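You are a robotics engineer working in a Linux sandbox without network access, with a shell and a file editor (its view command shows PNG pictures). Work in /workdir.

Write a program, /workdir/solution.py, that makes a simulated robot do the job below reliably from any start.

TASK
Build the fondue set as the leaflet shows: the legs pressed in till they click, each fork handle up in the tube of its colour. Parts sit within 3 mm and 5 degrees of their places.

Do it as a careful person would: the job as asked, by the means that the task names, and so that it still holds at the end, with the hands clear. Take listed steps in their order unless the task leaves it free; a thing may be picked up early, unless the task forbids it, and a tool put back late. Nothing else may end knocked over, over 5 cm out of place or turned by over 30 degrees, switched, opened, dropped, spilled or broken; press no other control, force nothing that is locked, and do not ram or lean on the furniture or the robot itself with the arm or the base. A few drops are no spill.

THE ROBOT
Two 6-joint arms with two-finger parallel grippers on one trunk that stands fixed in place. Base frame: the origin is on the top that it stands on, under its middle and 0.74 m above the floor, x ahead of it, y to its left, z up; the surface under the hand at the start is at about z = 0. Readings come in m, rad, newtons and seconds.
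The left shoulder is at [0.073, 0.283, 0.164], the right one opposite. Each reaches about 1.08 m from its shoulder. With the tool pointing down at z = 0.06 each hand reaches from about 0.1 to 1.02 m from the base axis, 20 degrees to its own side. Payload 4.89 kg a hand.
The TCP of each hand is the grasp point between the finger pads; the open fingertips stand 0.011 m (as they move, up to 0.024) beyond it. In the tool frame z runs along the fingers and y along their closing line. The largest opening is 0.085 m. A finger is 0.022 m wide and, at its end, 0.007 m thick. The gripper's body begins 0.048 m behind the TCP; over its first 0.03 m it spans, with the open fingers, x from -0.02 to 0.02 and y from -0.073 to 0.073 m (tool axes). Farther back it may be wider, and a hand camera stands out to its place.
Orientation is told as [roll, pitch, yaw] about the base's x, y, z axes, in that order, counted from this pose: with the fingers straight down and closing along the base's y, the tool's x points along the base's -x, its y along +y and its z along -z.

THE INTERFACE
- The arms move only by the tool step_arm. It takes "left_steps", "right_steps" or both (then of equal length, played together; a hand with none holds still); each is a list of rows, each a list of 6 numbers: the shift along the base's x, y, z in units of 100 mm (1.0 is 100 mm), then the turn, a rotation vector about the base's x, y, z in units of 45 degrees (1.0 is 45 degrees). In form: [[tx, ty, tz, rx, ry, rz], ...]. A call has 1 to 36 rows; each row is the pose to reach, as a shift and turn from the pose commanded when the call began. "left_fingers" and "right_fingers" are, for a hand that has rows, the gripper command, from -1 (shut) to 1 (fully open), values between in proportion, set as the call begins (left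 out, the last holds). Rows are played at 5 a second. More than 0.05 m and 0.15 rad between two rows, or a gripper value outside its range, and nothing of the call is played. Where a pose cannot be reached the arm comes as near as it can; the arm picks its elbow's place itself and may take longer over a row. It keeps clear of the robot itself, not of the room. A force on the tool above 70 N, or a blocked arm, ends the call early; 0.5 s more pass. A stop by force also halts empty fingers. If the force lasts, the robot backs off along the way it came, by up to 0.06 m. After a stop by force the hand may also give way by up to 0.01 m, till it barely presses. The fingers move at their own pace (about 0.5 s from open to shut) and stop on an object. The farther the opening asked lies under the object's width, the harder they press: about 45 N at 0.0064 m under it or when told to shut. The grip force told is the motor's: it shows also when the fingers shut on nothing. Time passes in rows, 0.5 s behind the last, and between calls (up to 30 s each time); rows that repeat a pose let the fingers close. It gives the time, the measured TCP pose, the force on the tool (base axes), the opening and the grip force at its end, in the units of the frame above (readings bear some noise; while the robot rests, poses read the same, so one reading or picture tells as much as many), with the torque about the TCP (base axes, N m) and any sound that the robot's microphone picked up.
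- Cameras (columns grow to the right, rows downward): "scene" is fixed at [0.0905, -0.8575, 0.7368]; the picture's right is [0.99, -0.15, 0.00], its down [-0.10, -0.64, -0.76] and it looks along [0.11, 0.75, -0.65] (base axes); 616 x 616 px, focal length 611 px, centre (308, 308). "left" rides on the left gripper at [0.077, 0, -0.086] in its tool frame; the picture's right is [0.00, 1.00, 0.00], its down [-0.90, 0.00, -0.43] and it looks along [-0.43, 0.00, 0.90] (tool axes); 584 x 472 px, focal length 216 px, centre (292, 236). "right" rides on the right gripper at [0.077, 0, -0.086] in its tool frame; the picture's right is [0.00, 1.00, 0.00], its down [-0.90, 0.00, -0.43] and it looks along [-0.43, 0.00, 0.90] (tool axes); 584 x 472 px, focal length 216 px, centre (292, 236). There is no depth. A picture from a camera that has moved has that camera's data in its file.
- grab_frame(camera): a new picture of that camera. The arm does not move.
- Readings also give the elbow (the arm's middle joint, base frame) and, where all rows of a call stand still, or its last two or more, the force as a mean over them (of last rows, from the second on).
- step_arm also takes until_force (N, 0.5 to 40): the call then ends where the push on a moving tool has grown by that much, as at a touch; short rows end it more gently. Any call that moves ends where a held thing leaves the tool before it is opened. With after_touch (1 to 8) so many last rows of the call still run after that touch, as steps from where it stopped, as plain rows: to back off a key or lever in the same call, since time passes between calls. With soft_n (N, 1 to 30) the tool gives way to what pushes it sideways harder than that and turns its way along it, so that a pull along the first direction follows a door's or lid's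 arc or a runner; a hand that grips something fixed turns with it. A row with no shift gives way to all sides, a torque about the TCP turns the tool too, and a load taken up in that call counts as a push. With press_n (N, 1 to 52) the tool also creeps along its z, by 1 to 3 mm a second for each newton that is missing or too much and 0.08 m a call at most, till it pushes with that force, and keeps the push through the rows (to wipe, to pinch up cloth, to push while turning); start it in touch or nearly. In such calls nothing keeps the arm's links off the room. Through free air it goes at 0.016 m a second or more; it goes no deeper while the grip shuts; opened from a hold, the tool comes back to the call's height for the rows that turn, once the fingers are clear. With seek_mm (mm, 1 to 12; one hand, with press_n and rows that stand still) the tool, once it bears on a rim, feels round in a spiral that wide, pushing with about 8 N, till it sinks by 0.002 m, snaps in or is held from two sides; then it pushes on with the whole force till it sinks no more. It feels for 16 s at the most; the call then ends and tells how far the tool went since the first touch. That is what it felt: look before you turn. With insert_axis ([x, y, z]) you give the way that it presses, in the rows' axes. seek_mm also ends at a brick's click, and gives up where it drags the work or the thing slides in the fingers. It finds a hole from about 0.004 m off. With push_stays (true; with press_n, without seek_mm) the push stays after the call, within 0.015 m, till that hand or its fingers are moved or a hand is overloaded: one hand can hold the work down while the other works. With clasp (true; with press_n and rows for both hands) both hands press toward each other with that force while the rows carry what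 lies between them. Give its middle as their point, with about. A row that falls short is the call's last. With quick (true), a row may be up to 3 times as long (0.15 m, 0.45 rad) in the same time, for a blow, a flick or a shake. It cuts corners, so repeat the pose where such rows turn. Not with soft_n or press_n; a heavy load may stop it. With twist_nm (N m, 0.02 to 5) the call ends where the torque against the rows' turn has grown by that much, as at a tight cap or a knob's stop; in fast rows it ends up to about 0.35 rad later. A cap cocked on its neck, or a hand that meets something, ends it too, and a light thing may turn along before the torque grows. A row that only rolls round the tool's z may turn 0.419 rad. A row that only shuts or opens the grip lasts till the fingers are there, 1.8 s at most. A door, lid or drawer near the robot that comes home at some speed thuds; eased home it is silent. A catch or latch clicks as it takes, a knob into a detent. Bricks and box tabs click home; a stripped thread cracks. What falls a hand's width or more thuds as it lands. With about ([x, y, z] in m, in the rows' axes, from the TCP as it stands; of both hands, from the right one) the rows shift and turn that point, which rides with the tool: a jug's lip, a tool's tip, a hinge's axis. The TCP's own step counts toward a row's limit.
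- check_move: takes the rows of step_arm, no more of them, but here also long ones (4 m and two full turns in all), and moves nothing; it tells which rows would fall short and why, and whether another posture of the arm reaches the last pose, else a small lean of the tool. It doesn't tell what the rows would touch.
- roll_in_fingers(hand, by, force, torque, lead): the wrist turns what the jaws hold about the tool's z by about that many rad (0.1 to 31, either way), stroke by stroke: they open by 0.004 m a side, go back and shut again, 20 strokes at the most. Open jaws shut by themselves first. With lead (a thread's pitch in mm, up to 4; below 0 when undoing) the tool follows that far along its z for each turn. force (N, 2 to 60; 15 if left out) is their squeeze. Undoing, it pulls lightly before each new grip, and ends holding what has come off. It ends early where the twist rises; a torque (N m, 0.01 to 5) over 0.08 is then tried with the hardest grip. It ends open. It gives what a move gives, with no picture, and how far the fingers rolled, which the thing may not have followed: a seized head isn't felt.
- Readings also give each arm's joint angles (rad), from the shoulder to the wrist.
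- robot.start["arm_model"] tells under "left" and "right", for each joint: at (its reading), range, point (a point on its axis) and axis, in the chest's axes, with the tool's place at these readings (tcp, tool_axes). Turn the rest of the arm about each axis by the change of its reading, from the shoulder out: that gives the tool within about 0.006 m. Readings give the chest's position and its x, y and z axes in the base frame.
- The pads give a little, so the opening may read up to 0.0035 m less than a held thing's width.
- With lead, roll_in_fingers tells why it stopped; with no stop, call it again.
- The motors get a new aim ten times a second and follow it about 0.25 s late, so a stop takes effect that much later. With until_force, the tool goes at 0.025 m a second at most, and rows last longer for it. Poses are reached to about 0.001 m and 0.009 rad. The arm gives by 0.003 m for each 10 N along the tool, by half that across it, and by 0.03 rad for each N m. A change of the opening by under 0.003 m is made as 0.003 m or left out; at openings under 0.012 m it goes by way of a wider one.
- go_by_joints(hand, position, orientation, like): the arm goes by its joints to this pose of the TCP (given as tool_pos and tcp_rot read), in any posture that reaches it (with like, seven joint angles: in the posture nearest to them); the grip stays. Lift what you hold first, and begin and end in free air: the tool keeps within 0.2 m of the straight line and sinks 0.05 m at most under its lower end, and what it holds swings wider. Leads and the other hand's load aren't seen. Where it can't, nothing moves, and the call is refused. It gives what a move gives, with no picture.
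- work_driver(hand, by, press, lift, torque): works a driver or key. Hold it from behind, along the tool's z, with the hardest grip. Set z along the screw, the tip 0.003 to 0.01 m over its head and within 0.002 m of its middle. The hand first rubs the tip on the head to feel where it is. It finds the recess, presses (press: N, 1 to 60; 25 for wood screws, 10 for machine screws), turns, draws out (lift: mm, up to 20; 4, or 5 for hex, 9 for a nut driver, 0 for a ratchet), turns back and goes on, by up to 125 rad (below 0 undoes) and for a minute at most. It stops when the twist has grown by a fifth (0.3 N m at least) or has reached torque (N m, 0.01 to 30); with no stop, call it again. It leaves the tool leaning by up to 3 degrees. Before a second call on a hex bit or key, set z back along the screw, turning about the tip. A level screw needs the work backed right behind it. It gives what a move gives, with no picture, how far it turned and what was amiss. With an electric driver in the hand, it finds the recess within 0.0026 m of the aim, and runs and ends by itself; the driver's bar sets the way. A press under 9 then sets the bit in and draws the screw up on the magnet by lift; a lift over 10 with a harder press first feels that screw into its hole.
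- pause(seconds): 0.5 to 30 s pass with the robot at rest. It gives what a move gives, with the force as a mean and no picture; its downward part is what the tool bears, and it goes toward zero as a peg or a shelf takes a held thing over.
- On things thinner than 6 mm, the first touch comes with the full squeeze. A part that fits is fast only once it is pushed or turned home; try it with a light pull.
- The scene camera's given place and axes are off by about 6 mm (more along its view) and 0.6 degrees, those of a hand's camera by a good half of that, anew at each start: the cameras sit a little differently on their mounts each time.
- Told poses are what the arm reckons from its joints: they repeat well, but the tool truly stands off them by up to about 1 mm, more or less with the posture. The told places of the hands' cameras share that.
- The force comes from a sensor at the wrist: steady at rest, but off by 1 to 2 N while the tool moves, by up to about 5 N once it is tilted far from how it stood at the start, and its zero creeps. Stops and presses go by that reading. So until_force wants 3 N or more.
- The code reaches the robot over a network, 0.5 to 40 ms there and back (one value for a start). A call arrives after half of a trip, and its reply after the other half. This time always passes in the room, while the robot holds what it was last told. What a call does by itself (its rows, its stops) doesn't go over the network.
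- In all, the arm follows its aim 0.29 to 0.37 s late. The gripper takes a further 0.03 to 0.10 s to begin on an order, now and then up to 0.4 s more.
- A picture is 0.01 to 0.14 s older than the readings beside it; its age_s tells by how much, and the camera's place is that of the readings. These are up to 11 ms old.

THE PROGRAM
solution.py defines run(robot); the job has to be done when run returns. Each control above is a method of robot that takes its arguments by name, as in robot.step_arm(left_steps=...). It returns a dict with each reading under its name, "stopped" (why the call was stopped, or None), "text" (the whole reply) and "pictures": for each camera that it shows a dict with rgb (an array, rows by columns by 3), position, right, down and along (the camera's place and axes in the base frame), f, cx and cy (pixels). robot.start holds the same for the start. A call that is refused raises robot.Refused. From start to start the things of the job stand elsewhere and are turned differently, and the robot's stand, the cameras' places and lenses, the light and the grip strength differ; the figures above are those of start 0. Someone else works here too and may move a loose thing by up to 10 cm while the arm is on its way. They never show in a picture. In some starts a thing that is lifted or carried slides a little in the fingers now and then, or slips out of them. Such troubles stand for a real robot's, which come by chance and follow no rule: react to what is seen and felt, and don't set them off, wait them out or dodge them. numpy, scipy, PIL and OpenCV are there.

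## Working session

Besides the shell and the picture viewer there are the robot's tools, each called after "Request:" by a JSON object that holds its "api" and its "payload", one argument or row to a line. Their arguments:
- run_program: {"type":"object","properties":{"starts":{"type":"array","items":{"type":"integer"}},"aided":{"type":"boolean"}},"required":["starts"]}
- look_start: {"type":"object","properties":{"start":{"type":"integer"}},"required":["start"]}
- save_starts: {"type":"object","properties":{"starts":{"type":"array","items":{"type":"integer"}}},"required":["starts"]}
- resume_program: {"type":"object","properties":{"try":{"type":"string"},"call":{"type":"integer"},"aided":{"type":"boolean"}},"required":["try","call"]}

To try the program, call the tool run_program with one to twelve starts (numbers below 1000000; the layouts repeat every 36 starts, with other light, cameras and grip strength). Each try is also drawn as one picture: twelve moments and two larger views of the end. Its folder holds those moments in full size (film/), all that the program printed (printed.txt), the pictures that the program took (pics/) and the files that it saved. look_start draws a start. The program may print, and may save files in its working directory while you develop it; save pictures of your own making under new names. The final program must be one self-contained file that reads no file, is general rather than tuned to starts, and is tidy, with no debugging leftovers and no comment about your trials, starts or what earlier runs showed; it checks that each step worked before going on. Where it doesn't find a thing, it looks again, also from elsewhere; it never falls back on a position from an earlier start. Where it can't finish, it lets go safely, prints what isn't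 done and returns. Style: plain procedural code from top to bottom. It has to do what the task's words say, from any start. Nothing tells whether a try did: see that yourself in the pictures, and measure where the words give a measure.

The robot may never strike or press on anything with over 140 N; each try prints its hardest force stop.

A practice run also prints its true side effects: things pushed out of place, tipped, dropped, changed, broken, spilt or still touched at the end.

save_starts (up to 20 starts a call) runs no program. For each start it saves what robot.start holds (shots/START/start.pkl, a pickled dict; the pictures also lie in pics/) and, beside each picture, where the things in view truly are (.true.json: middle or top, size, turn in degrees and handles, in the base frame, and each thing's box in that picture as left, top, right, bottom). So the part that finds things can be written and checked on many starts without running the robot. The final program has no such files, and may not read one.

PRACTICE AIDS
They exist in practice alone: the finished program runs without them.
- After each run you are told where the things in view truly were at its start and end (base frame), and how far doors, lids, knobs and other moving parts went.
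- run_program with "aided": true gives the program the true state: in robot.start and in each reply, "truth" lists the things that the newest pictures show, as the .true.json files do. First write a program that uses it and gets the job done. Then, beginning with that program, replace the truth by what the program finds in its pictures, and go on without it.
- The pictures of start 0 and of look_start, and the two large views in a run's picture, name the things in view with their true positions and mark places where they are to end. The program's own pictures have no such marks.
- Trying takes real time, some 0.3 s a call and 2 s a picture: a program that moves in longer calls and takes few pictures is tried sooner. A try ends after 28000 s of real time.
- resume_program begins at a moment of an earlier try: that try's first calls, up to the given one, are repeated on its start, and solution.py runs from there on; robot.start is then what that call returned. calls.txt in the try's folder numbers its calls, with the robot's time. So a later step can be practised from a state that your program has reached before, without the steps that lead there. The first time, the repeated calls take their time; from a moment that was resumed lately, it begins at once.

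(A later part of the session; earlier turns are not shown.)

View /tmp/a.jpg

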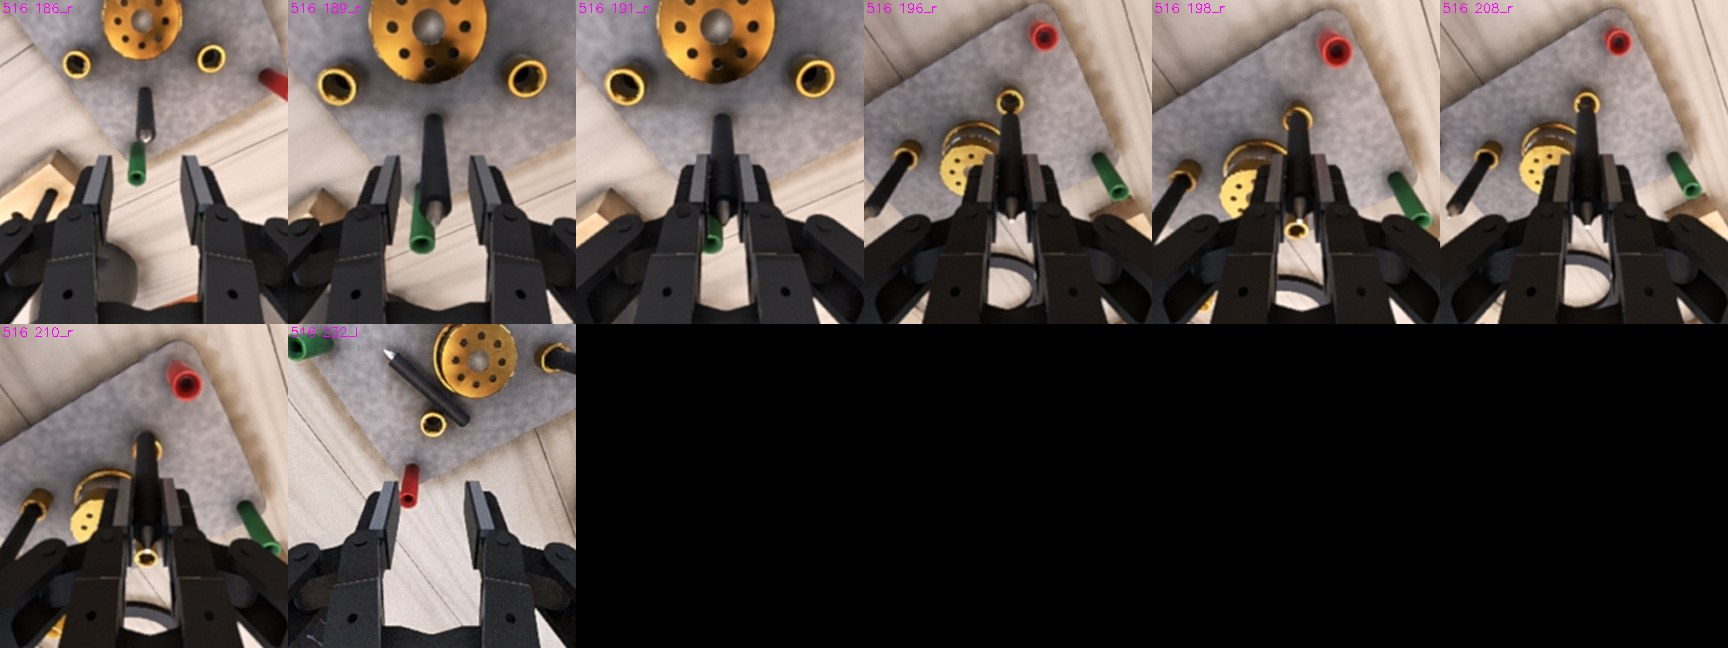

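View /tmp/b.jpg

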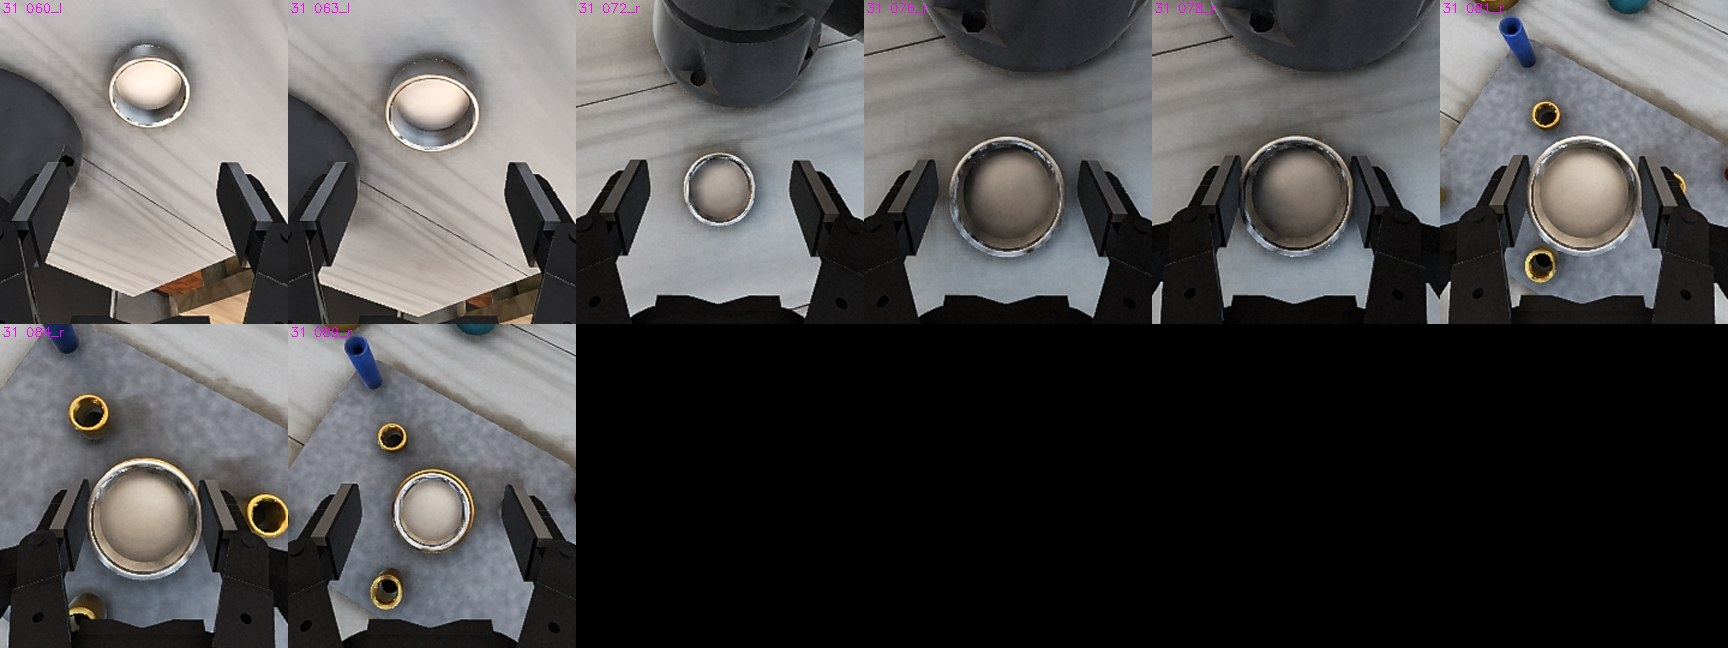

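```bash
cd /workdir && sed -n 1583,1922p solution.py
```

```text
DOWN = [0, 0, -1]
# A fork stands on so small a foot that it often tips against its tube's rim when it is let go.
FORK_PLACINGS = 50


def place_of(name):
    """A part's place in the board's frame."""
    kind = kind_of(name)
    spot = SOCKETS[LEGS.index(name)] if kind == "leg" else TUBES[name.split()[0]] if kind == "fork" else (0, 0)
    return shift(*spot, SEAT[kind])


def target_of(name):
    """Where to put a part; tin and crown go halfway toward the part that takes them."""
    holder = state["aboard"].get({"tin": "cup", "crown": "tin"}.get(name), np.eye(4))
    return state["where"]["board"] @ shift(*holder[:2, 3] / 2) @ place_of(name)


def note_aboard(name, pose):
    state["where"][name], state["aboard"][name] = pose, inverse(state["where"]["board"]) @ pose
    state["fallen"].discard(name)


def holding(hand):
    return abs(gap_of(hand) - state["width"]) < 0.0035


def let_go(name, hand):
    set_fingers(hand, GRIP[kind_of(name)][1])
    state["held"] = ()
    rise(hand, 0.07, step=0.02, rest=1)


def lose(name, hand):
    """Opens the hand, takes it up and notes that a part which isn't on the board has to be looked for."""
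    if state["held"]:
        state["slipped"][kind_of(name)] = state["aim"][hand]
    let_go(name, hand)
    if name not in state["aboard"]:
        forget(name)
        state["lost"] = True


def note_missing(name, hand):
    """Notes that a part isn't where it was thought to be; if that was on the board, it has fallen."""
    state["missed"][name].append(state["where"][name])
    if name in state["aboard"]:
        state["slipped"][kind_of(name)] = state["aim"][hand]
    state["lost"] = True
    forget(name)


def between_pads(in_tool):
    """A rod's pose in the tool frame once the pads have pressed it flat between them."""
    axis = in_tool[:3, 2]
    pose = small_pose([0, 0, 0, *np.cross(axis, unit(axis * [1, 0, 1]))]) @ shift(*-in_tool[:3, 3]) @ in_tool
    return shift(in_tool[0, 3], 0, in_tool[2, 3]) @ pose


def grip(name, hand, grasp, view):
    """Takes hold of the part that the hand is above and sets it upright; gives its pose in the tool frame, or None."""
    kind, where = kind_of(name), state["where"]
    planned, pose = stance(name, where[name]), locate(name, [view], where[name], any_turn=True)
    if pose is None:
        return note_missing(name, hand)
    where[name] = pose
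    if np.linalg.norm(turn_between(stance(name, pose), planned)) > 0.15:
        return None
    pick = stance(name, pose) @ grasp
    straight(hand, raised(pick, GRIP[kind][4] - 0.01))
    arrived = straight(hand, pick, step=0.005, rest=2, until_force=8)
    if not arrived and name in state["fallen"] and tool_pose(hand)[2, 3] < pick[2, 3] + 0.003:
        arrived = rise(hand, 0.001, rest=2)
    seen = locate(name, [view, look(hand)], pose)
    if seen is None or np.linalg.norm((stance(name, seen) @ grasp - pick)[:2, 3]) > 0.005:
        state["missed"][name].append(pose)
        return lose(name, hand)
    where[name] = seen
    if not arrived:
        return let_go(name, hand)
    set_fingers(hand, 0.0)
    state["width"] = width_at(name, grasp)
    if not holding(hand):
        note_missing(name, hand)
        return let_go(name, hand)
    view, tool, outline = look(hand), tool_pose(hand), "round pot" if name == "pot" else full_outline(name, seen)
    pose = tool @ between_pads(inverse(tool) @ seen) if name in RODS else locate(name, [view], seen, 0.006)
    if pose is None:
        return lose(name, hand)
    state["held outline"] = OUTLINES[outline]
    if name in RODS:
        state["held outline"] = as_seen(view, OUTLINES[outline if lying(pose) else "held " + outline], pose)
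    in_tool, state["held"] = inverse(tool) @ pose, (name,)
    where[name] = pose if name in state["fallen"] else stance(name, pose)
    if name in RODS:
        straight(hand, where[name] @ inverse(in_tool), step=0.002, rest=2)
    return in_tool


def lift_out(name, hand):
    """Lifts the gripped part; tells whether it came free and is still in the hand."""
    kind, pick = kind_of(name), state["aim"][hand]
    free, clear = True, drawn_out(name, pick)
    if apart(clear, pick) > 0:
        free = all(straight(hand, raised(pose, 0.01), step=0.004, until_force=6) for pose in (pick, clear))
    free = free and (name not in RODS or straight(hand, raised(clear, 0.03), step=0.004, until_force=6))
    if not free and holding(hand) and name in LEGS and name in state["aboard"]:
        state["done"].add(name)
    if free:
        straight(hand, raised(clear, GRIP[kind][4]), step=0.015, rest=1)
    if not holding(hand):
        return lose(name, hand)
    if free and in_rack(name):
        free = agreement(look(hand), OUTLINES[kind + " hole"], state["where"][name], 0.4 * NEARBY)[0].max() > 0.3
    if not free:
        straight(hand, pick, step=0.004, until_force=6)
        if name not in state["fallen"]:
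            return let_go(name, hand)
        state["missed"][name].append(state["where"][name])
        return lose(name, hand)
    state["aboard"].pop(name, None)
    return True


def carry(name, hand, in_tool, target):
    """Takes the held part to above the target; gives how it is turned against the target, or None."""
    for _, release in best_release(hand, name, in_tool, target)[:12:3]:
        above = raised(release, GRIP[kind_of(name)][5])
        if holding(hand) and travel(hand, [above, release], load=(name, in_tool)):
            return inverse(target) @ release @ in_tool
    return None


def lower(name, hand, release):
    """Lowers the held part onto its seat, feeling round if it lands on a rim; tells whether it got there."""
    low_enough = release[2, 3] + (0.5 if name in FORKS else 0.35) * ENTRY[kind_of(name)]
    straight(hand, raised(release, -0.016), step=0.002, until_force=5)
    if holding(hand) and tool_pose(hand)[2, 3] > low_enough:
        play(hand, [state["aim"][hand]] * 2, press_n=8, seek_mm=4, insert_axis=DOWN)
        rise(hand, 0.002)
        straight(hand, shift(*state["aim"][hand][:2, 3] - release[:2, 3], -0.016) @ release, step=0.002, until_force=5)
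    return tool_pose(hand)[2, 3] < low_enough and holding(hand)


def meets_wall(hand):
    """Feels sideways for the tube with the lowered fork; one that has gone down beside its tube meets nothing."""
    seated = state["aim"][hand]
    rise(hand, 0.003)
    met = not straight(hand, state["aim"][hand] @ shift(y=0.014), step=0.001, until_force=3)
    straight(hand, raised(seated, 0.003), step=0.003, rest=1)
    straight(hand, seated, step=0.001, rest=1)
    return met and holding(hand)


def set_down(name, hand, in_tool, spot):
    """Sets the held part down at this spot, or else where the hand is; it will have to be looked at again."""
    spin = carry(name, hand, in_tool, spot)
    if spin is None and holding(hand):
        rise(hand, -0.4, step=0.01, until_force=5)
    arrived = spin is not None and lower(name, hand, spot @ spin @ inverse(in_tool))
    lose(name, hand)
    if arrived:
        note_landed(name, spot)


def put(name, hand, in_tool):
    """Brings the held part onto its seat and keeps hold of it; tells whether that worked. If not, it is put back."""
    kind = kind_of(name)
    # A rod may have swung between the pads, which the camera hardly shows, so further tries aim a little aside.
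    for aside in np.array([0.0, 0.005, -0.005]) * (name in RODS):
        spin = carry(name, hand, in_tool, target_of(name))
        if spin is None:
            break
        for _ in range(2):
            view, tool = look(hand), tool_pose(hand)
            in_tool = held_pose(name, view, tool, in_tool)
            in_place = locate_board(view, (name, tool @ in_tool))
            release = shift(*aside * np.cross(UP, tool[:3, 1])) @ target_of(name) @ spin @ inverse(in_tool)
            if not in_place or not straight(hand, raised(release, ENTRY[kind]), step=0.005, rest=1, until_force=6):
                break
        else:
            if lower(name, hand, release) and (name not in FORKS or meets_wall(hand)):
                return True
        if not holding(hand):
            break
        rise(hand, max(raised(release, GRIP[kind][5])[2, 3] - state["aim"][hand][2, 3], 0.01), step=0.01)
        if not in_place:
            score, board = find_board([masked(look(hand), [part_shape(name, tool_pose(hand) @ in_tool)])])
            if score < LEAST_RATING["board"]:
                break
            set_board(board)
    if not holding(hand) and apart(state["aim"][hand] @ in_tool, target_of(name)) < 0.06:
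        # A part that slips just above its place often falls into it; the next attempt looks there first.
        note_aboard(name, target_of(name))
    set_down(name, hand, in_tool, stance(name, state["where"][name]))
    return False


def press_home(name, hand, clicks):
    """Presses a leg into its socket with the shut fingers on its point; tells whether it clicked."""
    if state["clicks"] == clicks:
        set_fingers(hand, 0.024)
        tool = state["aim"][hand].copy()
        clear = 0.005 + 0.011 * np.sin(lean_of(tool))
        tool[:3, 3] = apply(target_of(name), [0, 0, SIZE["leg"][1] + clear]) - fingertip_reach(0.0) * tool[:3, 2]
        straight(hand, tool, step=0.015)
        set_fingers(hand, 0.0)
        rise(hand, -clear - 0.006, step=0.002, until_force=6)
    for force in (20, 35, 50):
        if state["clicks"] == clicks:
            play(hand, [state["aim"][hand]] * 3, press_n=force, insert_axis=DOWN)
    rise(hand, 0.0001)
    return state["clicks"] > clicks


def offset_of(name):
    """How far the middle of a part on the board is from where it belongs."""
    middle = shift(z=SIZE[kind_of(name)][1] / 2)
    return apart(state["aboard"][name] @ middle, place_of(name) @ middle)


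def check_place(name, view):
    """Looks whether a part on the board stands in its place, and notes where it is."""
    pose = locate(name, [view], state["where"][name], any_turn=True) if locate_board(view) else None
    # A fork that lies across its tube can look somewhat like one that stands in it.
    if pose is None or name in FORKS and score_of(view, name, pose) < 0.37:
        return False
    note_aboard(name, pose)
    askew = abs(wrapped(yaw_of(state["aboard"][name]), PERIOD[name])) if name in PERIOD else 0.0
    # A fork that won't stay upright is left resting against its tube's rim in the end.
    limit = 0.0025 if name not in FORKS else 0.002 if state["placings"].count(name) < FORK_PLACINGS else 0.007
    return offset_of(name) < limit and askew < 0.05


def install(name, hand, grasp, stopover):
    """One attempt at a part, with the hand above it; tells whether the part is in its place now."""
    view = look(hand)
    if name in state["aboard"] and name not in LEGS and check_place(name, view):
        return True
    state["tried"][name].append((hand, state["aim"][hand]))
    in_tool, clicks = grip(name, hand, grasp, view), state["clicks"]
    in_tube = name in FORKS and name in state["aboard"]
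    if in_tool is None or not (in_tube or lift_out(name, hand)):
        return False
    if stopover is not None:
        set_down(name, hand, in_tool, stopover)
        return False
    if not (in_tube or put(name, hand, in_tool)):
        return False
    note_aboard(name, target_of(name))
    state["placings"].append(name)
    if name in FORKS:
        state["tried"][name].clear()
    # The fingers can't press a leg from a steep slant; it is gripped anew for that.
    can_press = -state["aim"][hand][2, 2] > 0.78
    clicked = name in LEGS and (state["clicks"] > clicks or can_press) and press_home(name, hand, clicks)
    let_go(name, hand)
    return clicked if name in LEGS else check_place(name, look(hand))


# ---------------------------------------------------------------- the job

STAGES = (("cup",), ("tin",), ("crown",), LEGS, ("ring",), ("pot",), FORKS)
TOLERANCE = 0.003


def start_up(robot):
    state.clear()
    state.update(robot=robot, reading=robot.start, where={}, aboard={}, done=set(), held=(), clicks=0, placings=[],
                 width=0.0, slipped={}, fallen=set(), lost=False,
                 tried={name: [] for name in PARTS}, missed={name: [] for name in PARTS},
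                 mount={hand: np.eye(4) for hand in HANDS}, calibrated=set(),
                 base={hand: np.array(robot.start["arm_model"][hand]["point"][0]) * [1, 1, 0] for hand in HANDS})
    state["aim"] = {hand: tool_pose(hand) for hand in HANDS}


def still_to_do(names):
    """The parts that aren't in place; those that will stand in a shoulder's way come last."""
    def room(name):
        return min(apart(target_of(name), shift(*base)) for base in state["base"].values())
    return sorted((name for name in names if name not in state["done"]), key=room, reverse=True)


def attempt(names):
    """Makes one attempt at the first of these parts that is in sight and in reach; tells whether there was one."""
    for name in names:
        if name not in state["where"]:
            continue
        tumbled = name not in RODS and lying(state["where"][name])
        choice, stopover = None if tumbled else choose_grasp(name, target_of(name)), None
        if not choice and name not in state["aboard"] and (name not in RODS or lying(state["where"][name])):
            choice, stopover = choose_stopover(name)
        if choice:
            hand, grasp, trip = choice
            if not take_trip(hand, trip, opening_for(name)):
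                state["tried"][name].append((hand, stance(name, state["where"][name]) @ grasp))
                draw_back()
            elif install(name, hand, grasp, stopover):
                state["done"].add(name)
            return True
    return False


def do_stage(names):
    """Puts these parts in place, in any order; tells whether that worked."""
    calibrate_hands()
    idle = 0
    for _ in range(6 + sum(FORK_PLACINGS + 4 if name in FORKS else 6 for name in names)):
        if not still_to_do(names) or idle > 2:
            break
        if idle or state["lost"]:
            survey(names)
        idle = 0 if attempt(still_to_do(names)) else idle + 1
    return not still_to_do(names)


def build():
    survey(PARTS)
    if "board" not in state["where"]:
        return
    if not all(do_stage(names) for names in STAGES):
        return
    for _ in range(3):
        # A last look at the parts that later moves could have disturbed, till none needs touching.
        placings = len(state["placings"])
        state["done"] -= {"pot", *FORKS}
        if not do_stage(("pot", *FORKS)) or len(state["placings"]) == placings:
            return


def run(robot):
    start_up(robot)
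    if all(unfold(hand) for hand in HANDS):
        build()
        draw_back()
    left_over = [name for names in STAGES for name in names if name not in state["done"] or offset_of(name) > TOLERANCE]
    if left_over:
        print("Not done; these parts are not in place: " + ", ".join(left_over))
    else:
        print("The fondue set is built.")
```

```bash
cd /workdir && sed -n 1,110p solution.py; grep -n -i -E "open\(|imwrite|pickle|truth|debug|trial|start [0-9]|earlier run|todo|np\.save|print\(" solution.py
```

```text
"""Builds the fondue set: burner, legs, ring, pot and forks go onto the board in the leaflet's order.

Lengths are in metres, poses are 4 x 4 matrices in the base frame, and a part's own frame has its
origin in the middle of its underside.
"""
import cv2
import numpy as np
from scipy.ndimage import gaussian_filter1d, map_coordinates
from scipy.spatial.transform import Rotation

HANDS = ("left", "right")
OTHER = {"left": "right", "right": "left"}
DOWNWARD = np.diag([-1.0, 1.0, -1.0, 1.0])
FULL_GAP = 0.085

# What the program knows while it runs; start_up() fills it.
state = {}


# ---------------------------------------------------------------- poses

def shift(x=0.0, y=0.0, z=0.0):
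    pose = np.eye(4)
    pose[:3, 3] = x, y, z
    return pose


def turn(axis, angle):
    i, j = {"x": (1, 2), "y": (2, 0), "z": (0, 1)}[axis]
    pose = np.eye(4)
    pose[i, i] = pose[j, j] = np.cos(angle)
    pose[j, i], pose[i, j] = np.sin(angle), -np.sin(angle)
    return pose


def flat_pose(x, y, yaw=0.0, z=0.0):
    return shift(x, y, z) @ turn("z", yaw)


def small_pose(values):
    """The pose for a shift and a rotation vector, given as six numbers."""
    pose = shift(*values[:3])
    pose[:3, :3] = Rotation.from_rotvec(values[3:6]).as_matrix()
    return pose


def raised(pose, height):
    return shift(z=height) @ pose


def inverse(pose):
    return np.linalg.inv(pose)


def apply(pose, points):
    return np.asarray(points) @ pose[:3, :3].T + pose[:3, 3]


def yaw_of(pose):
    return np.arctan2(pose[1, 0], pose[0, 0])


def lean_of(pose):
    return np.arccos(np.clip(pose[2, 2], -1, 1))


def lying(pose):
    return lean_of(pose) > 0.7


def upside_down(pose):
    return lean_of(pose) > 2.4


def apart(a, b):
    """The level distance between two poses."""
    return np.linalg.norm(a[:2, 3] - b[:2, 3])


def turn_between(a, b):
    return Rotation.from_matrix(b[:3, :3] @ a[:3, :3].T).as_rotvec()


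def square(half):
    """The two corners of a square round the origin."""
    return (-half, -half), (half, half)


def grid(low, high, step):
    """Level shifts that fill the rectangle between two corners."""
    xs, ys = (np.arange(low[k], high[k] + step / 2, step) for k in (0, 1))
    return np.stack(np.meshgrid(xs, ys, [0.0]), -1).reshape(-1, 3)


def unit(vectors):
    return vectors / (np.linalg.norm(vectors, axis=-1, keepdims=True) + 1e-12)


def wrapped(angle, period=2 * np.pi):
    return (angle + period / 2) % period - period / 2


# ---------------------------------------------------------------- the parts

# Outer radius and height of each kind of part.
SIZE = {"cup": (0.028, 0.024), "tin": (0.0235, 0.032), "crown": (0.028, 0.017), "leg": (0.007, 0.098),
        "ring": (0.076, 0.010), "pot": (0.067, 0.070), "fork": (0.0065, 0.185)}
# Height of the middle of each kind's thickest part.
BULK = {"cup": 0.012, "tin": 0.016, "crown": 0.008, "leg": 0.044, "ring": 0.005, "pot": 0.035, "fork": 0.148}
BOARD_HALF, BOARD_TOP = (0.1248, 0.0923), 0.0163
1920:        print("Not done; these parts are not in place: " + ", ".join(left_over))
1922:        print("The fondue set is built.")
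```

Request:
{"api": "run_program", "payload": {
  "starts": [505,507,509,511,513,515,517,519,521,523,525,527]
}}

```text
start 505: the program ran to its end; ended at 790 s after 450 calls; force stops 0; side effects: none; picture: runs/046_start505/film.png
truly, at the start (base frame, m): basalt board middle [0.124, -0.192, 0.036], turned 93.0 degrees; burner cup middle [0.374, -0.135, 0.012], turned 63.0 degrees; fuel tin middle [0.234, -0.463, 0.016], turned -81.0 degrees; flame crown middle [0.463, -0.28, 0.009], turned -154.0 degrees; stand ring middle [0.372, 0.087, 0.005], turned -75.0 degrees; enamel caquelon middle [0.392, -0.52, 0.035], turned -2.0 degrees; green dipping fork middle [0.152, 0.293, 0.101], turned -100.0 degrees; blue dipping fork middle [0.204, 0.283, 0.101], turned -100.0 degrees; yellow dipping fork middle [0.258, 0.274, 0.101], turned -100.0 degrees; red dipping fork middle [0.31, 0.264, 0.101], turned -100.0 degrees; stand leg middle [0.208, 0.183, 0.057], turned 81.0 degrees; stand leg middle [0.199, 0.129, 0.057], turned 81.0 degrees; stand leg middle [0.19, 0.074, 0.057], turned 81.0 degrees; leaflet middle [0.629, -0.135, 0.133], turned -92.0 degrees; leg rack middle [0.199, 0.129, 0.016], turned -99.0 degrees; fork rack middle [0.231, 0.278, 0.016], turned -10.0 degrees
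truly, at the end (base frame, m): basalt board middle [0.124, -0.192, 0.036], turned 93.0 degrees; stand ring middle [0.125, -0.192, 0.109], turned -147.0 degrees; enamel caquelon middle [0.123, -0.193, 0.137], turned -86.0 degrees; green dipping fork middle [0.059, -0.3, 0.109], turned 67.0 degrees; blue dipping fork middle [0.191, -0.084, 0.109], turned -113.0 degrees; yellow dipping fork middle [0.047, -0.09, 0.109], turned 157.0 degrees; red dipping fork middle [0.2, -0.293, 0.109], turned 157.0 degrees; stand leg middle [0.058, -0.195, 0.065], turned 53.0 degrees; leg rack middle [0.198, 0.128, 0.016], turned -99.0 degrees; fork rack middle [0.23, 0.277, 0.016], turned -10.0 degrees
The fondue set is built.

start 507: the program ran to its end; ended at 956 s after 565 calls; force stops 0; side effects: none; picture: runs/046_start507/film.png
truly, at the start (base frame, m): basalt board middle [0.365, -0.033, 0.036], turned -9.0 degrees; burner cup middle [0.114, -0.275, 0.012], turned -7.0 degrees; fuel tin middle [0.405, -0.2, 0.016], turned -130.0 degrees; flame crown middle [0.212, -0.439, 0.009], turned -133.0 degrees; stand ring middle [0.321, 0.207, 0.005], turned -83.0 degrees; enamel caquelon middle [0.414, -0.358, 0.035], turned 78.0 degrees; green dipping fork middle [0.274, 0.452, 0.101], turned -121.0 degrees; blue dipping fork middle [0.322, 0.424, 0.101], turned -121.0 degrees; yellow dipping fork middle [0.369, 0.396, 0.101], turned -121.0 degrees; red dipping fork middle [0.416, 0.368, 0.101], turned -121.0 degrees; stand leg middle [0.165, 0.267, 0.057], turned 80.0 degrees; stand leg middle [0.155, 0.213, 0.057], turned 80.0 degrees; stand leg middle [0.146, 0.159, 0.057], turned 80.0 degrees; leaflet middle [0.627, -0.056, 0.133], turned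 -91.0 degrees; fork rack middle [0.345, 0.41, 0.016], turned -31.0 degrees
truly, at the end (base frame, m): basalt board middle [0.365, -0.033, 0.036], turned -9.0 degrees; burner cup middle [0.365, -0.033, 0.028], turned 28.0 degrees; flame crown middle [0.365, -0.032, 0.049], turned -111.0 degrees; stand ring middle [0.365, -0.033, 0.109], turned -129.0 degrees; enamel caquelon middle [0.364, -0.032, 0.137], turned 171.0 degrees; green dipping fork middle [0.272, 0.055, 0.109], turned 155.0 degrees; blue dipping fork middle [0.457, -0.12, 0.109], turned 174.0 degrees; yellow dipping fork middle [0.479, 0.022, 0.109], turned 171.0 degrees; red dipping fork middle [0.249, -0.088, 0.109], turned 171.0 degrees; stand leg middle [0.416, -0.074, 0.065], turned 45.0 degrees; stand leg middle [0.303, -0.056, 0.065], turned 44.0 degrees; leg rack middle [0.155, 0.213, 0.016], turned -100.0 degrees
The fondue set is built.

start 509: the program ran to its end; ended at 808 s after 446 calls; force stops 0; side effects: none; picture: runs/046_start509/film.png
truly, at the start (base frame, m): basalt board middle [0.353, 0.154, 0.036], turned -84.0 degrees; burner cup middle [0.159, 0.074, 0.012], turned -73.0 degrees; fuel tin middle [0.156, -0.122, 0.016], turned 170.0 degrees; flame crown middle [0.162, -0.231, 0.009], turned 113.0 degrees; stand ring middle [0.384, 0.405, 0.005], turned 5.0 degrees; enamel caquelon middle [0.359, -0.199, 0.035], turned -93.0 degrees; green dipping fork middle [0.168, 0.576, 0.101], turned -73.0 degrees; blue dipping fork middle [0.22, 0.592, 0.101], turned -73.0 degrees; yellow dipping fork middle [0.273, 0.608, 0.101], turned -73.0 degrees; red dipping fork middle [0.325, 0.624, 0.101], turned -73.0 degrees; stand leg middle [0.238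, 0.459, 0.057], turned 89.0 degrees; stand leg middle [0.238, 0.404, 0.057], turned 89.0 degrees; stand leg middle [0.237, 0.349, 0.057], turned 89.0 degrees; leaflet middle [0.615, 0.195, 0.133], turned -82.0 degrees; fork rack middle [0.246, 0.6, 0.016], turned 17.0 degrees; leg rack middle [0.238, 0.404, 0.016], turned -91.0 degrees
truly, at the end (base frame, m): basalt board middle [0.353, 0.154, 0.036], turned -84.0 degrees; burner cup middle [0.353, 0.154, 0.028], turned -53.0 degrees; flame crown middle [0.353, 0.154, 0.049], turned 164.0 degrees; stand ring middle [0.353, 0.154, 0.109], turned -85.0 degrees; enamel caquelon middle [0.354, 0.155, 0.137], turned -85.0 degrees; green dipping fork middle [0.415, 0.266, 0.109], turned -134.0 degrees; blue dipping fork middle [0.291, 0.042, 0.109], turned 173.0 degrees; yellow dipping fork middle [0.435, 0.056, 0.109], turned -160.0 degrees; red dipping fork middle [0.273, 0.253, 0.109], turned -132.0 degrees; stand leg middle [0.419, 0.16, 0.065], turned 80.0 degrees; stand leg middle [0.315, 0.208, 0.065], turned 80.0 degrees; leaflet middle [0.615, 0.195, 0.133], turned -82.0 degrees; leg rack middle [0.237, 0.404, 0.016], turned -91.0 degrees
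The fondue set is built.

start 511: the program ran to its end; ended at 772 s after 419 calls; force stops 0; side effects: none; picture: runs/046_start511/film.png
truly, at the start (base frame, m): basalt board middle [0.351, -0.033, 0.036], turned 164.0 degrees; burner cup middle [0.206, -0.223, 0.012], turned -85.0 degrees; fuel tin middle [0.374, -0.449, 0.016], turned -70.0 degrees; flame crown middle [0.179, -0.306, 0.009], turned -179.0 degrees; stand ring middle [0.381, 0.237, 0.005], turned -93.0 degrees; enamel caquelon middle [0.42, -0.287, 0.035], turned 69.0 degrees; green dipping fork middle [0.23, 0.422, 0.101], turned -107.0 degrees; blue dipping fork middle [0.282, 0.406, 0.101], turned -107.0 degrees; yellow dipping fork middle [0.335, 0.389, 0.101], turned -107.0 degrees; red dipping fork middle [0.387, 0.373, 0.101], turned -107.0 degrees; stand leg middle [0.225, 0.245, 0.057], turned 67.0 degrees; stand leg middle [0.203, 0.194, 0.057], turned 67.0 degrees; stand leg middle [0.182, 0.144, 0.057], turned 67.0 degrees; leaflet middle [0.646, -0.044, 0.133], turned -90.0 degrees; fork rack middle [0.309, 0.398, 0.016], turned -17.0 degrees
truly, at the end (base frame, m): basalt board middle [0.351, -0.033, 0.036], turned 164.0 degrees; burner cup middle [0.351, -0.032, 0.028], turned -72.0 degrees; flame crown middle [0.352, -0.031, 0.049], turned -135.0 degrees; stand ring middle [0.351, -0.032, 0.109], turned -76.0 degrees; enamel caquelon middle [0.351, -0.032, 0.137], turned 164.0 degrees; green dipping fork middle [0.432, -0.13, 0.109], turned 161.0 degrees; blue dipping fork middle [0.27, 0.065, 0.109], turned 176.0 degrees; yellow dipping fork middle [0.23, -0.072, 0.109], turned 164.0 degrees; red dipping fork middle [0.472, 0.008, 0.109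], turned -154.0 degrees; stand leg middle [0.305, 0.015, 0.065], turned 52.0 degrees; stand leg middle [0.415, -0.017, 0.065], turned -25.0 degrees; stand leg middle [0.333, -0.096, 0.065], turned 35.0 degrees; fork rack middle [0.308, 0.398, 0.016], turned -17.0 degrees
The fondue set is built.

start 513: the program ran to its end; ended at 780 s after 430 calls; force stops 0; side effects: none; picture: runs/046_start513/film.png
truly, at the start (base frame, m): basalt board middle [0.213, -0.118, 0.036], turned 167.0 degrees; burner cup middle [0.436, -0.15, 0.012], turned -32.0 degrees; fuel tin middle [0.188, -0.337, 0.016], turned -49.0 degrees; flame crown middle [0.257, -0.451, 0.009], turned 20.0 degrees; stand ring middle [0.378, 0.158, 0.005], turned 121.0 degrees; enamel caquelon middle [0.455, -0.416, 0.035], turned 172.0 degrees; green dipping fork middle [0.322, 0.362, 0.101], turned -104.0 degrees; blue dipping fork middle [0.376, 0.349, 0.101], turned -104.0 degrees; yellow dipping fork middle [0.429, 0.335, 0.101], turned -104.0 degrees; red dipping fork middle [0.483, 0.322, 0.101], turned -104.0 degrees; stand leg middle [0.173, 0.182, 0.057], turned 110.0 degrees; stand leg middle [0.191, 0.13, 0.057], turned 110.0 degrees; stand leg middle [0.21, 0.078, 0.057], turned 110.0 degrees; leaflet middle [0.647, -0.003, 0.133], turned -88.0 degrees; fork rack middle [0.402, 0.342, 0.016], turned -14.0 degrees
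truly, at the end (base frame, m): basalt board middle [0.213, -0.118, 0.036], turned 167.0 degrees; stand ring middle [0.212, -0.118, 0.109], turned 47.0 degrees; enamel caquelon middle [0.213, -0.117, 0.137], turned 166.0 degrees; green dipping fork middle [0.298, -0.211, 0.109], turned 180.0 degrees; blue dipping fork middle [0.128, -0.023, 0.109], turned -177.0 degrees; yellow dipping fork middle [0.094, -0.163, 0.109], turned -179.0 degrees; red dipping fork middle [0.332, -0.071, 0.109], turned -148.0 degrees; stand leg middle [0.165, -0.072, 0.065], turned 97.0 degrees; leg rack middle [0.191, 0.13, 0.016], turned -70.0 degrees
The fondue set is built.

start 515: the program ran to its end; ended at 877 s after 487 calls; force stops 0; side effects: none; picture: runs/046_start515/film.png
truly, at the start (base frame, m): basalt board middle [0.234, -0.059, 0.036], turned -11.0 degrees; burner cup middle [0.244, -0.47, 0.012], turned 168.0 degrees; fuel tin middle [0.457, -0.06, 0.016], turned -8.0 degrees; flame crown middle [0.148, -0.285, 0.009], turned -118.0 degrees; stand ring middle [0.327, 0.2, 0.005], turned 133.0 degrees; enamel caquelon middle [0.313, -0.347, 0.035], turned 0.0 degrees; green dipping fork middle [0.343, 0.363, 0.101], turned -52.0 degrees; blue dipping fork middle [0.386, 0.397, 0.101], turned -52.0 degrees; yellow dipping fork middle [0.429, 0.431, 0.101], turned -52.0 degrees; red dipping fork middle [0.472, 0.465, 0.101], turned -52.0 degrees; stand leg middle [0.142, 0.212, 0.057], turned 81.0 degrees; stand leg middle [0.134, 0.157, 0.057], turned 81.0 degrees; stand leg middle [0.126, 0.103, 0.057], turned 81.0 degrees; leaflet middle [0.646, -0.054, 0.133], turned -94.0 degrees; fork rack middle [0.408, 0.414, 0.016], turned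 38.0 degrees
truly, at the end (base frame, m): basalt board middle [0.234, -0.059, 0.036], turned -11.0 degrees; stand ring middle [0.234, -0.06, 0.109], turned 109.0 degrees; enamel caquelon middle [0.233, -0.059, 0.137], turned -11.0 degrees; green dipping fork middle [0.145, 0.032, 0.109], turned -112.0 degrees; blue dipping fork middle [0.323, -0.15, 0.109], turned -123.0 degrees; yellow dipping fork middle [0.351, -0.009, 0.109], turned -107.0 degrees; red dipping fork middle [0.117, -0.108, 0.109], turned -152.0 degrees; stand leg middle [0.171, -0.08, 0.065], turned 59.0 degrees; leg rack middle [0.134, 0.157, 0.016], turned -99.0 degrees
The fondue set is built.

start 517: the program ran to its end; ended at 873 s after 492 calls; force stops 0; side effects: none; picture: runs/046_start517/film.png
truly, at the start (base frame, m): basalt board middle [0.256, -0.051, 0.036], turned 90.0 degrees; burner cup middle [0.452, 0.004, 0.012], turned -16.0 degrees; flame crown middle [0.136, -0.308, 0.009], turned -141.0 degrees; stand ring middle [0.429, 0.196, 0.005], turned -8.0 degrees; enamel caquelon middle [0.384, -0.353, 0.035], turned 55.0 degrees; green dipping fork middle [0.255, 0.429, 0.101], turned -116.0 degrees; blue dipping fork middle [0.305, 0.405, 0.101], turned -116.0 degrees; yellow dipping fork middle [0.354, 0.381, 0.101], turned -116.0 degrees; red dipping fork middle [0.404, 0.357, 0.101], turned -116.0 degrees; stand leg middle [0.252, 0.229, 0.057], turned 99.0 degrees; stand leg middle [0.261, 0.175, 0.057], turned 99.0 degrees; stand leg middle [0.269, 0.121, 0.057], turned 99.0 degrees; leaflet middle [0.633, -0.095, 0.133], turned -90.0 degrees; fork rack middle [0.33, 0.393, 0.016], turned -26.0 degrees
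truly, at the end (base frame, m): basalt board middle [0.256, -0.051, 0.036], turned 90.0 degrees; stand ring middle [0.256, -0.051, 0.109], turned -31.0 degrees; enamel caquelon middle [0.257, -0.051, 0.137], turned 89.0 degrees; green dipping fork middle [0.185, -0.156, 0.109], turned -162.0 degrees; blue dipping fork middle [0.329, 0.054, 0.109], turned -176.0 degrees; yellow dipping fork middle [0.185, 0.054, 0.109], turned -177.0 degrees; red dipping fork middle [0.329, -0.156, 0.109], turned 173.0 degrees; stand leg middle [0.19, -0.051, 0.065], turned 66.0 degrees; fork rack middle [0.33, 0.393, 0.016], turned -26.0 degrees
The fondue set is built.

start 519: the program ran to its end; ended at 688 s after 384 calls; force stops 0; side effects: none; picture: runs/046_start519/film.png
truly, at the start (base frame, m): basalt board middle [0.377, -0.154, 0.036], turned -77.0 degrees; burner cup middle [0.189, -0.21, 0.012], turned -89.0 degrees; fuel tin middle [0.202, -0.082, 0.016], turned 26.0 degrees; flame crown middle [0.112, -0.246, 0.009], turned -6.0 degrees; stand ring middle [0.393, 0.111, 0.005], turned -70.0 degrees; enamel caquelon middle [0.181, -0.6, 0.035], turned -162.0 degrees; green dipping fork middle [0.302, 0.335, 0.101], turned -114.0 degrees; blue dipping fork middle [0.353, 0.313, 0.101], turned -114.0 degrees; yellow dipping fork middle [0.403, 0.29, 0.101], turned -114.0 degrees; red dipping fork middle [0.453, 0.268, 0.101], turned -114.0 degrees; stand leg middle [0.248, 0.167, 0.057], turned 86.0 degrees; stand leg middle [0.244, 0.112, 0.057], turned 86.0 degrees; stand leg middle [0.241, 0.057, 0.057], turned 86.0 degrees; leaflet middle [0.619, -0.099, 0.133], turned -89.0 degrees; fork rack middle [0.378, 0.301, 0.016], turned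 -24.0 degrees
truly, at the end (base frame, m): basalt board middle [0.377, -0.154, 0.036], turned -77.0 degrees; stand ring middle [0.377, -0.154, 0.109], turned -77.0 degrees; enamel caquelon middle [0.377, -0.154, 0.137], turned -77.0 degrees; green dipping fork middle [0.423, -0.035, 0.109], turned -160.0 degrees; blue dipping fork middle [0.33, -0.273, 0.109], turned -176.0 degrees; yellow dipping fork middle [0.471, -0.239, 0.109], turned -162.0 degrees; red dipping fork middle [0.283, -0.068, 0.109], turned -162.0 degrees; stand leg middle [0.357, -0.217, 0.065], turned 39.0 degrees; stand leg middle [0.332, -0.105, 0.065], turned 55.0 degrees; fork rack middle [0.377, 0.301, 0.016], turned -24.0 degrees; leaflet middle [0.619, -0.099, 0.133], turned -89.0 degrees
The fondue set is built.

start 521: the program ran to its end; ended at 679 s after 403 calls; force stops 0; side effects: none; picture: runs/046_start521/film.png
truly, at the start (base frame, m): basalt board middle [0.378, -0.033, 0.036], turned 170.0 degrees; burner cup middle [0.323, -0.335, 0.012], turned 46.0 degrees; fuel tin middle [0.121, -0.057, 0.016], turned -66.0 degrees; flame crown middle [0.335, -0.206, 0.009], turned 141.0 degrees; stand ring middle [0.398, 0.22, 0.005], turned 92.0 degrees; enamel caquelon middle [0.255, -0.512, 0.035], turned -90.0 degrees; green dipping fork middle [0.268, 0.362, 0.101], turned -76.0 degrees; blue dipping fork middle [0.321, 0.376, 0.101], turned -76.0 degrees; yellow dipping fork middle [0.374, 0.389, 0.101], turned -76.0 degrees; red dipping fork middle [0.428, 0.402, 0.101], turned -76.0 degrees; stand leg middle [0.23, 0.26, 0.057], turned 72.0 degrees; stand leg middle [0.213, 0.208, 0.057], turned 72.0 degrees; stand leg middle [0.196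, 0.156, 0.057], turned 72.0 degrees; fork rack middle [0.348, 0.382, 0.016], turned 14.0 degrees; leaflet middle [0.658, -0.057, 0.133], turned -89.0 degrees
truly, at the end (base frame, m): basalt board middle [0.378, -0.033, 0.036], turned 170.0 degrees; stand ring middle [0.378, -0.033, 0.109], turned 50.0 degrees; enamel caquelon middle [0.379, -0.034, 0.137], turned -10.0 degrees; green dipping fork middle [0.47, -0.122, 0.109], turned -131.0 degrees; blue dipping fork middle [0.286, 0.055, 0.109], turned -131.0 degrees; yellow dipping fork middle [0.263, -0.086, 0.109], turned -154.0 degrees; red dipping fork middle [0.494, 0.02, 0.109], turned -129.0 degrees; stand leg middle [0.367, -0.098, 0.065], turned 78.0 degrees; stand leg middle [0.44, -0.01, 0.065], turned 47.0 degrees; stand leg middle [0.328, 0.009, 0.065], turned 62.0 degrees; fork rack middle [0.347, 0.383, 0.016], turned 14.0 degrees
The fondue set is built.

start 523: the program ran to its end; ended at 835 s after 473 calls; force stops 0; side effects: none; picture: runs/046_start523/film.png
truly, at the start (base frame, m): basalt board middle [0.312, -0.038, 0.036], turned -18.0 degrees; fuel tin middle [0.205, -0.275, 0.016], turned 105.0 degrees; flame crown middle [0.095, -0.234, 0.009], turned -145.0 degrees; stand ring middle [0.36, 0.185, 0.005], turned -89.0 degrees; enamel caquelon middle [0.449, -0.392, 0.035], turned 168.0 degrees; green dipping fork middle [0.262, 0.379, 0.101], turned -95.0 degrees; blue dipping fork middle [0.316, 0.374, 0.101], turned -95.0 degrees; yellow dipping fork middle [0.371, 0.369, 0.101], turned -95.0 degrees; red dipping fork middle [0.426, 0.364, 0.101], turned -95.0 degrees; stand leg middle [0.177, 0.263, 0.057], turned 64.0 degrees; stand leg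 middle [0.153, 0.213, 0.057], turned 64.0 degrees; stand leg middle [0.129, 0.164, 0.057], turned 64.0 degrees; leaflet middle [0.647, -0.017, 0.133], turned -90.0 degrees; fork rack middle [0.344, 0.372, 0.016], turned -5.0 degrees; leg rack middle [0.153, 0.213, 0.016], turned -116.0 degrees
truly, at the end (base frame, m): basalt board middle [0.312, -0.038, 0.036], turned -18.0 degrees; stand ring middle [0.312, -0.038, 0.109], turned -138.0 degrees; enamel caquelon middle [0.312, -0.038, 0.137], turned 162.0 degrees; green dipping fork middle [0.233, 0.063, 0.109], turned -172.0 degrees; blue dipping fork middle [0.39, -0.138, 0.109], turned -148.0 degrees; yellow dipping fork middle [0.433, -0.001, 0.109], turned -143.0 degrees; red dipping fork middle [0.19, -0.074, 0.109], turned -172.0 degrees; stand leg middle [0.247, -0.052, 0.065], turned -14.0 degrees; leg rack middle [0.153, 0.213, 0.016], turned -116.0 degrees; fork rack middle [0.344, 0.372, 0.016], turned -5.0 degrees
The fondue set is built.

start 525: the program ran to its end; ended at 987 s after 568 calls; force stops 0; side effects: none; picture: runs/046_start525/film.png
truly, at the start (base frame, m): basalt board middle [0.389, -0.097, 0.036], turned -177.0 degrees; burner cup middle [0.194, -0.194, 0.012], turned 75.0 degrees; fuel tin middle [0.246, -0.339, 0.016], turned -168.0 degrees; flame crown middle [0.203, -0.438, 0.009], turned -148.0 degrees; stand ring middle [0.428, 0.16, 0.005], turned 16.0 degrees; enamel caquelon middle [0.419, -0.362, 0.035], turned 153.0 degrees; green dipping fork middle [0.293, 0.356, 0.101], turned -67.0 degrees; blue dipping fork middle [0.344, 0.378, 0.101], turned -67.0 degrees; yellow dipping fork middle [0.394, 0.399, 0.101], turned -67.0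 degrees; red dipping fork middle [0.445, 0.421, 0.101], turned -67.0 degrees; stand leg middle [0.272, 0.213, 0.057], turned 51.0 degrees; stand leg middle [0.237, 0.17, 0.057], turned 51.0 degrees; stand leg middle [0.203, 0.127, 0.057], turned 51.0 degrees; leaflet middle [0.651, -0.08, 0.133], turned -91.0 degrees; fork rack middle [0.369, 0.388, 0.016], turned 23.0 degrees
truly, at the end (base frame, m): basalt board middle [0.389, -0.097, 0.036], turned -177.0 degrees; stand ring middle [0.389, -0.096, 0.109], turned -56.0 degrees; enamel caquelon middle [0.39, -0.096, 0.137], turned -176.0 degrees; green dipping fork middle [0.498, -0.163, 0.109], turned -123.0 degrees; blue dipping fork middle [0.28, -0.031, 0.109], turned -124.0 degrees; yellow dipping fork middle [0.288, -0.175, 0.109], turned -138.0 degrees; red dipping fork middle [0.49, -0.018, 0.109], turned -109.0 degrees; stand leg middle [0.33, -0.067, 0.065], turned 24.0 degrees; fork rack middle [0.369, 0.387, 0.016], turned 23.0 degrees
The fondue set is built.

start 527: the program ran to its end; ended at 1166 s after 723 calls; force stops 0; side effects: none; picture: runs/046_start527/film.png
truly, at the start (base frame, m): basalt board middle [0.383, 0.059, 0.036], turned -79.0 degrees; burner cup middle [0.07, -0.13, 0.012], turned 44.0 degrees; fuel tin middle [0.146, -0.002, 0.016], turned -2.0 degrees; flame crown middle [0.221, -0.329, 0.009], turned 162.0 degrees; stand ring middle [0.396, 0.315, 0.005], turned 178.0 degrees; enamel caquelon middle [0.403, -0.206, 0.035], turned -144.0 degrees; green dipping fork middle [0.209, 0.47, 0.101], turned -61.0 degrees; blue dipping fork middle [0.257, 0.496, 0.101], turned -61.0 degrees; yellow dipping fork middle [0.305, 0.522, 0.101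], turned -61.0 degrees; red dipping fork middle [0.354, 0.549, 0.101], turned -61.0 degrees; stand leg middle [0.194, 0.26, 0.057], turned 94.0 degrees; stand leg middle [0.198, 0.205, 0.057], turned 94.0 degrees; stand leg middle [0.202, 0.15, 0.057], turned 94.0 degrees; leaflet middle [0.643, 0.113, 0.133], turned -86.0 degrees; leg rack middle [0.198, 0.205, 0.016], turned -86.0 degrees
truly, at the end (base frame, m): basalt board middle [0.383, 0.059, 0.036], turned -79.0 degrees; burner cup middle [0.383, 0.059, 0.028], turned 25.0 degrees; stand ring middle [0.383, 0.059, 0.109], turned 161.0 degrees; enamel caquelon middle [0.384, 0.059, 0.137], turned -79.0 degrees; green dipping fork middle [0.434, 0.176, 0.109], turned -113.0 degrees; blue dipping fork middle [0.331, -0.058, 0.109], turned -158.0 degrees; yellow dipping fork middle [0.473, -0.031, 0.109], turned -158.0 degrees; red dipping fork middle [0.292, 0.148, 0.109], turned -138.0 degrees; stand leg middle [0.361, -0.004, 0.065], turned 74.0 degrees; stand leg middle [0.34, 0.109, 0.065], turned 89.0 degrees; fork rack middle [0.281, 0.509, 0.016], turned 28.0 degrees
The fondue set is built.
```

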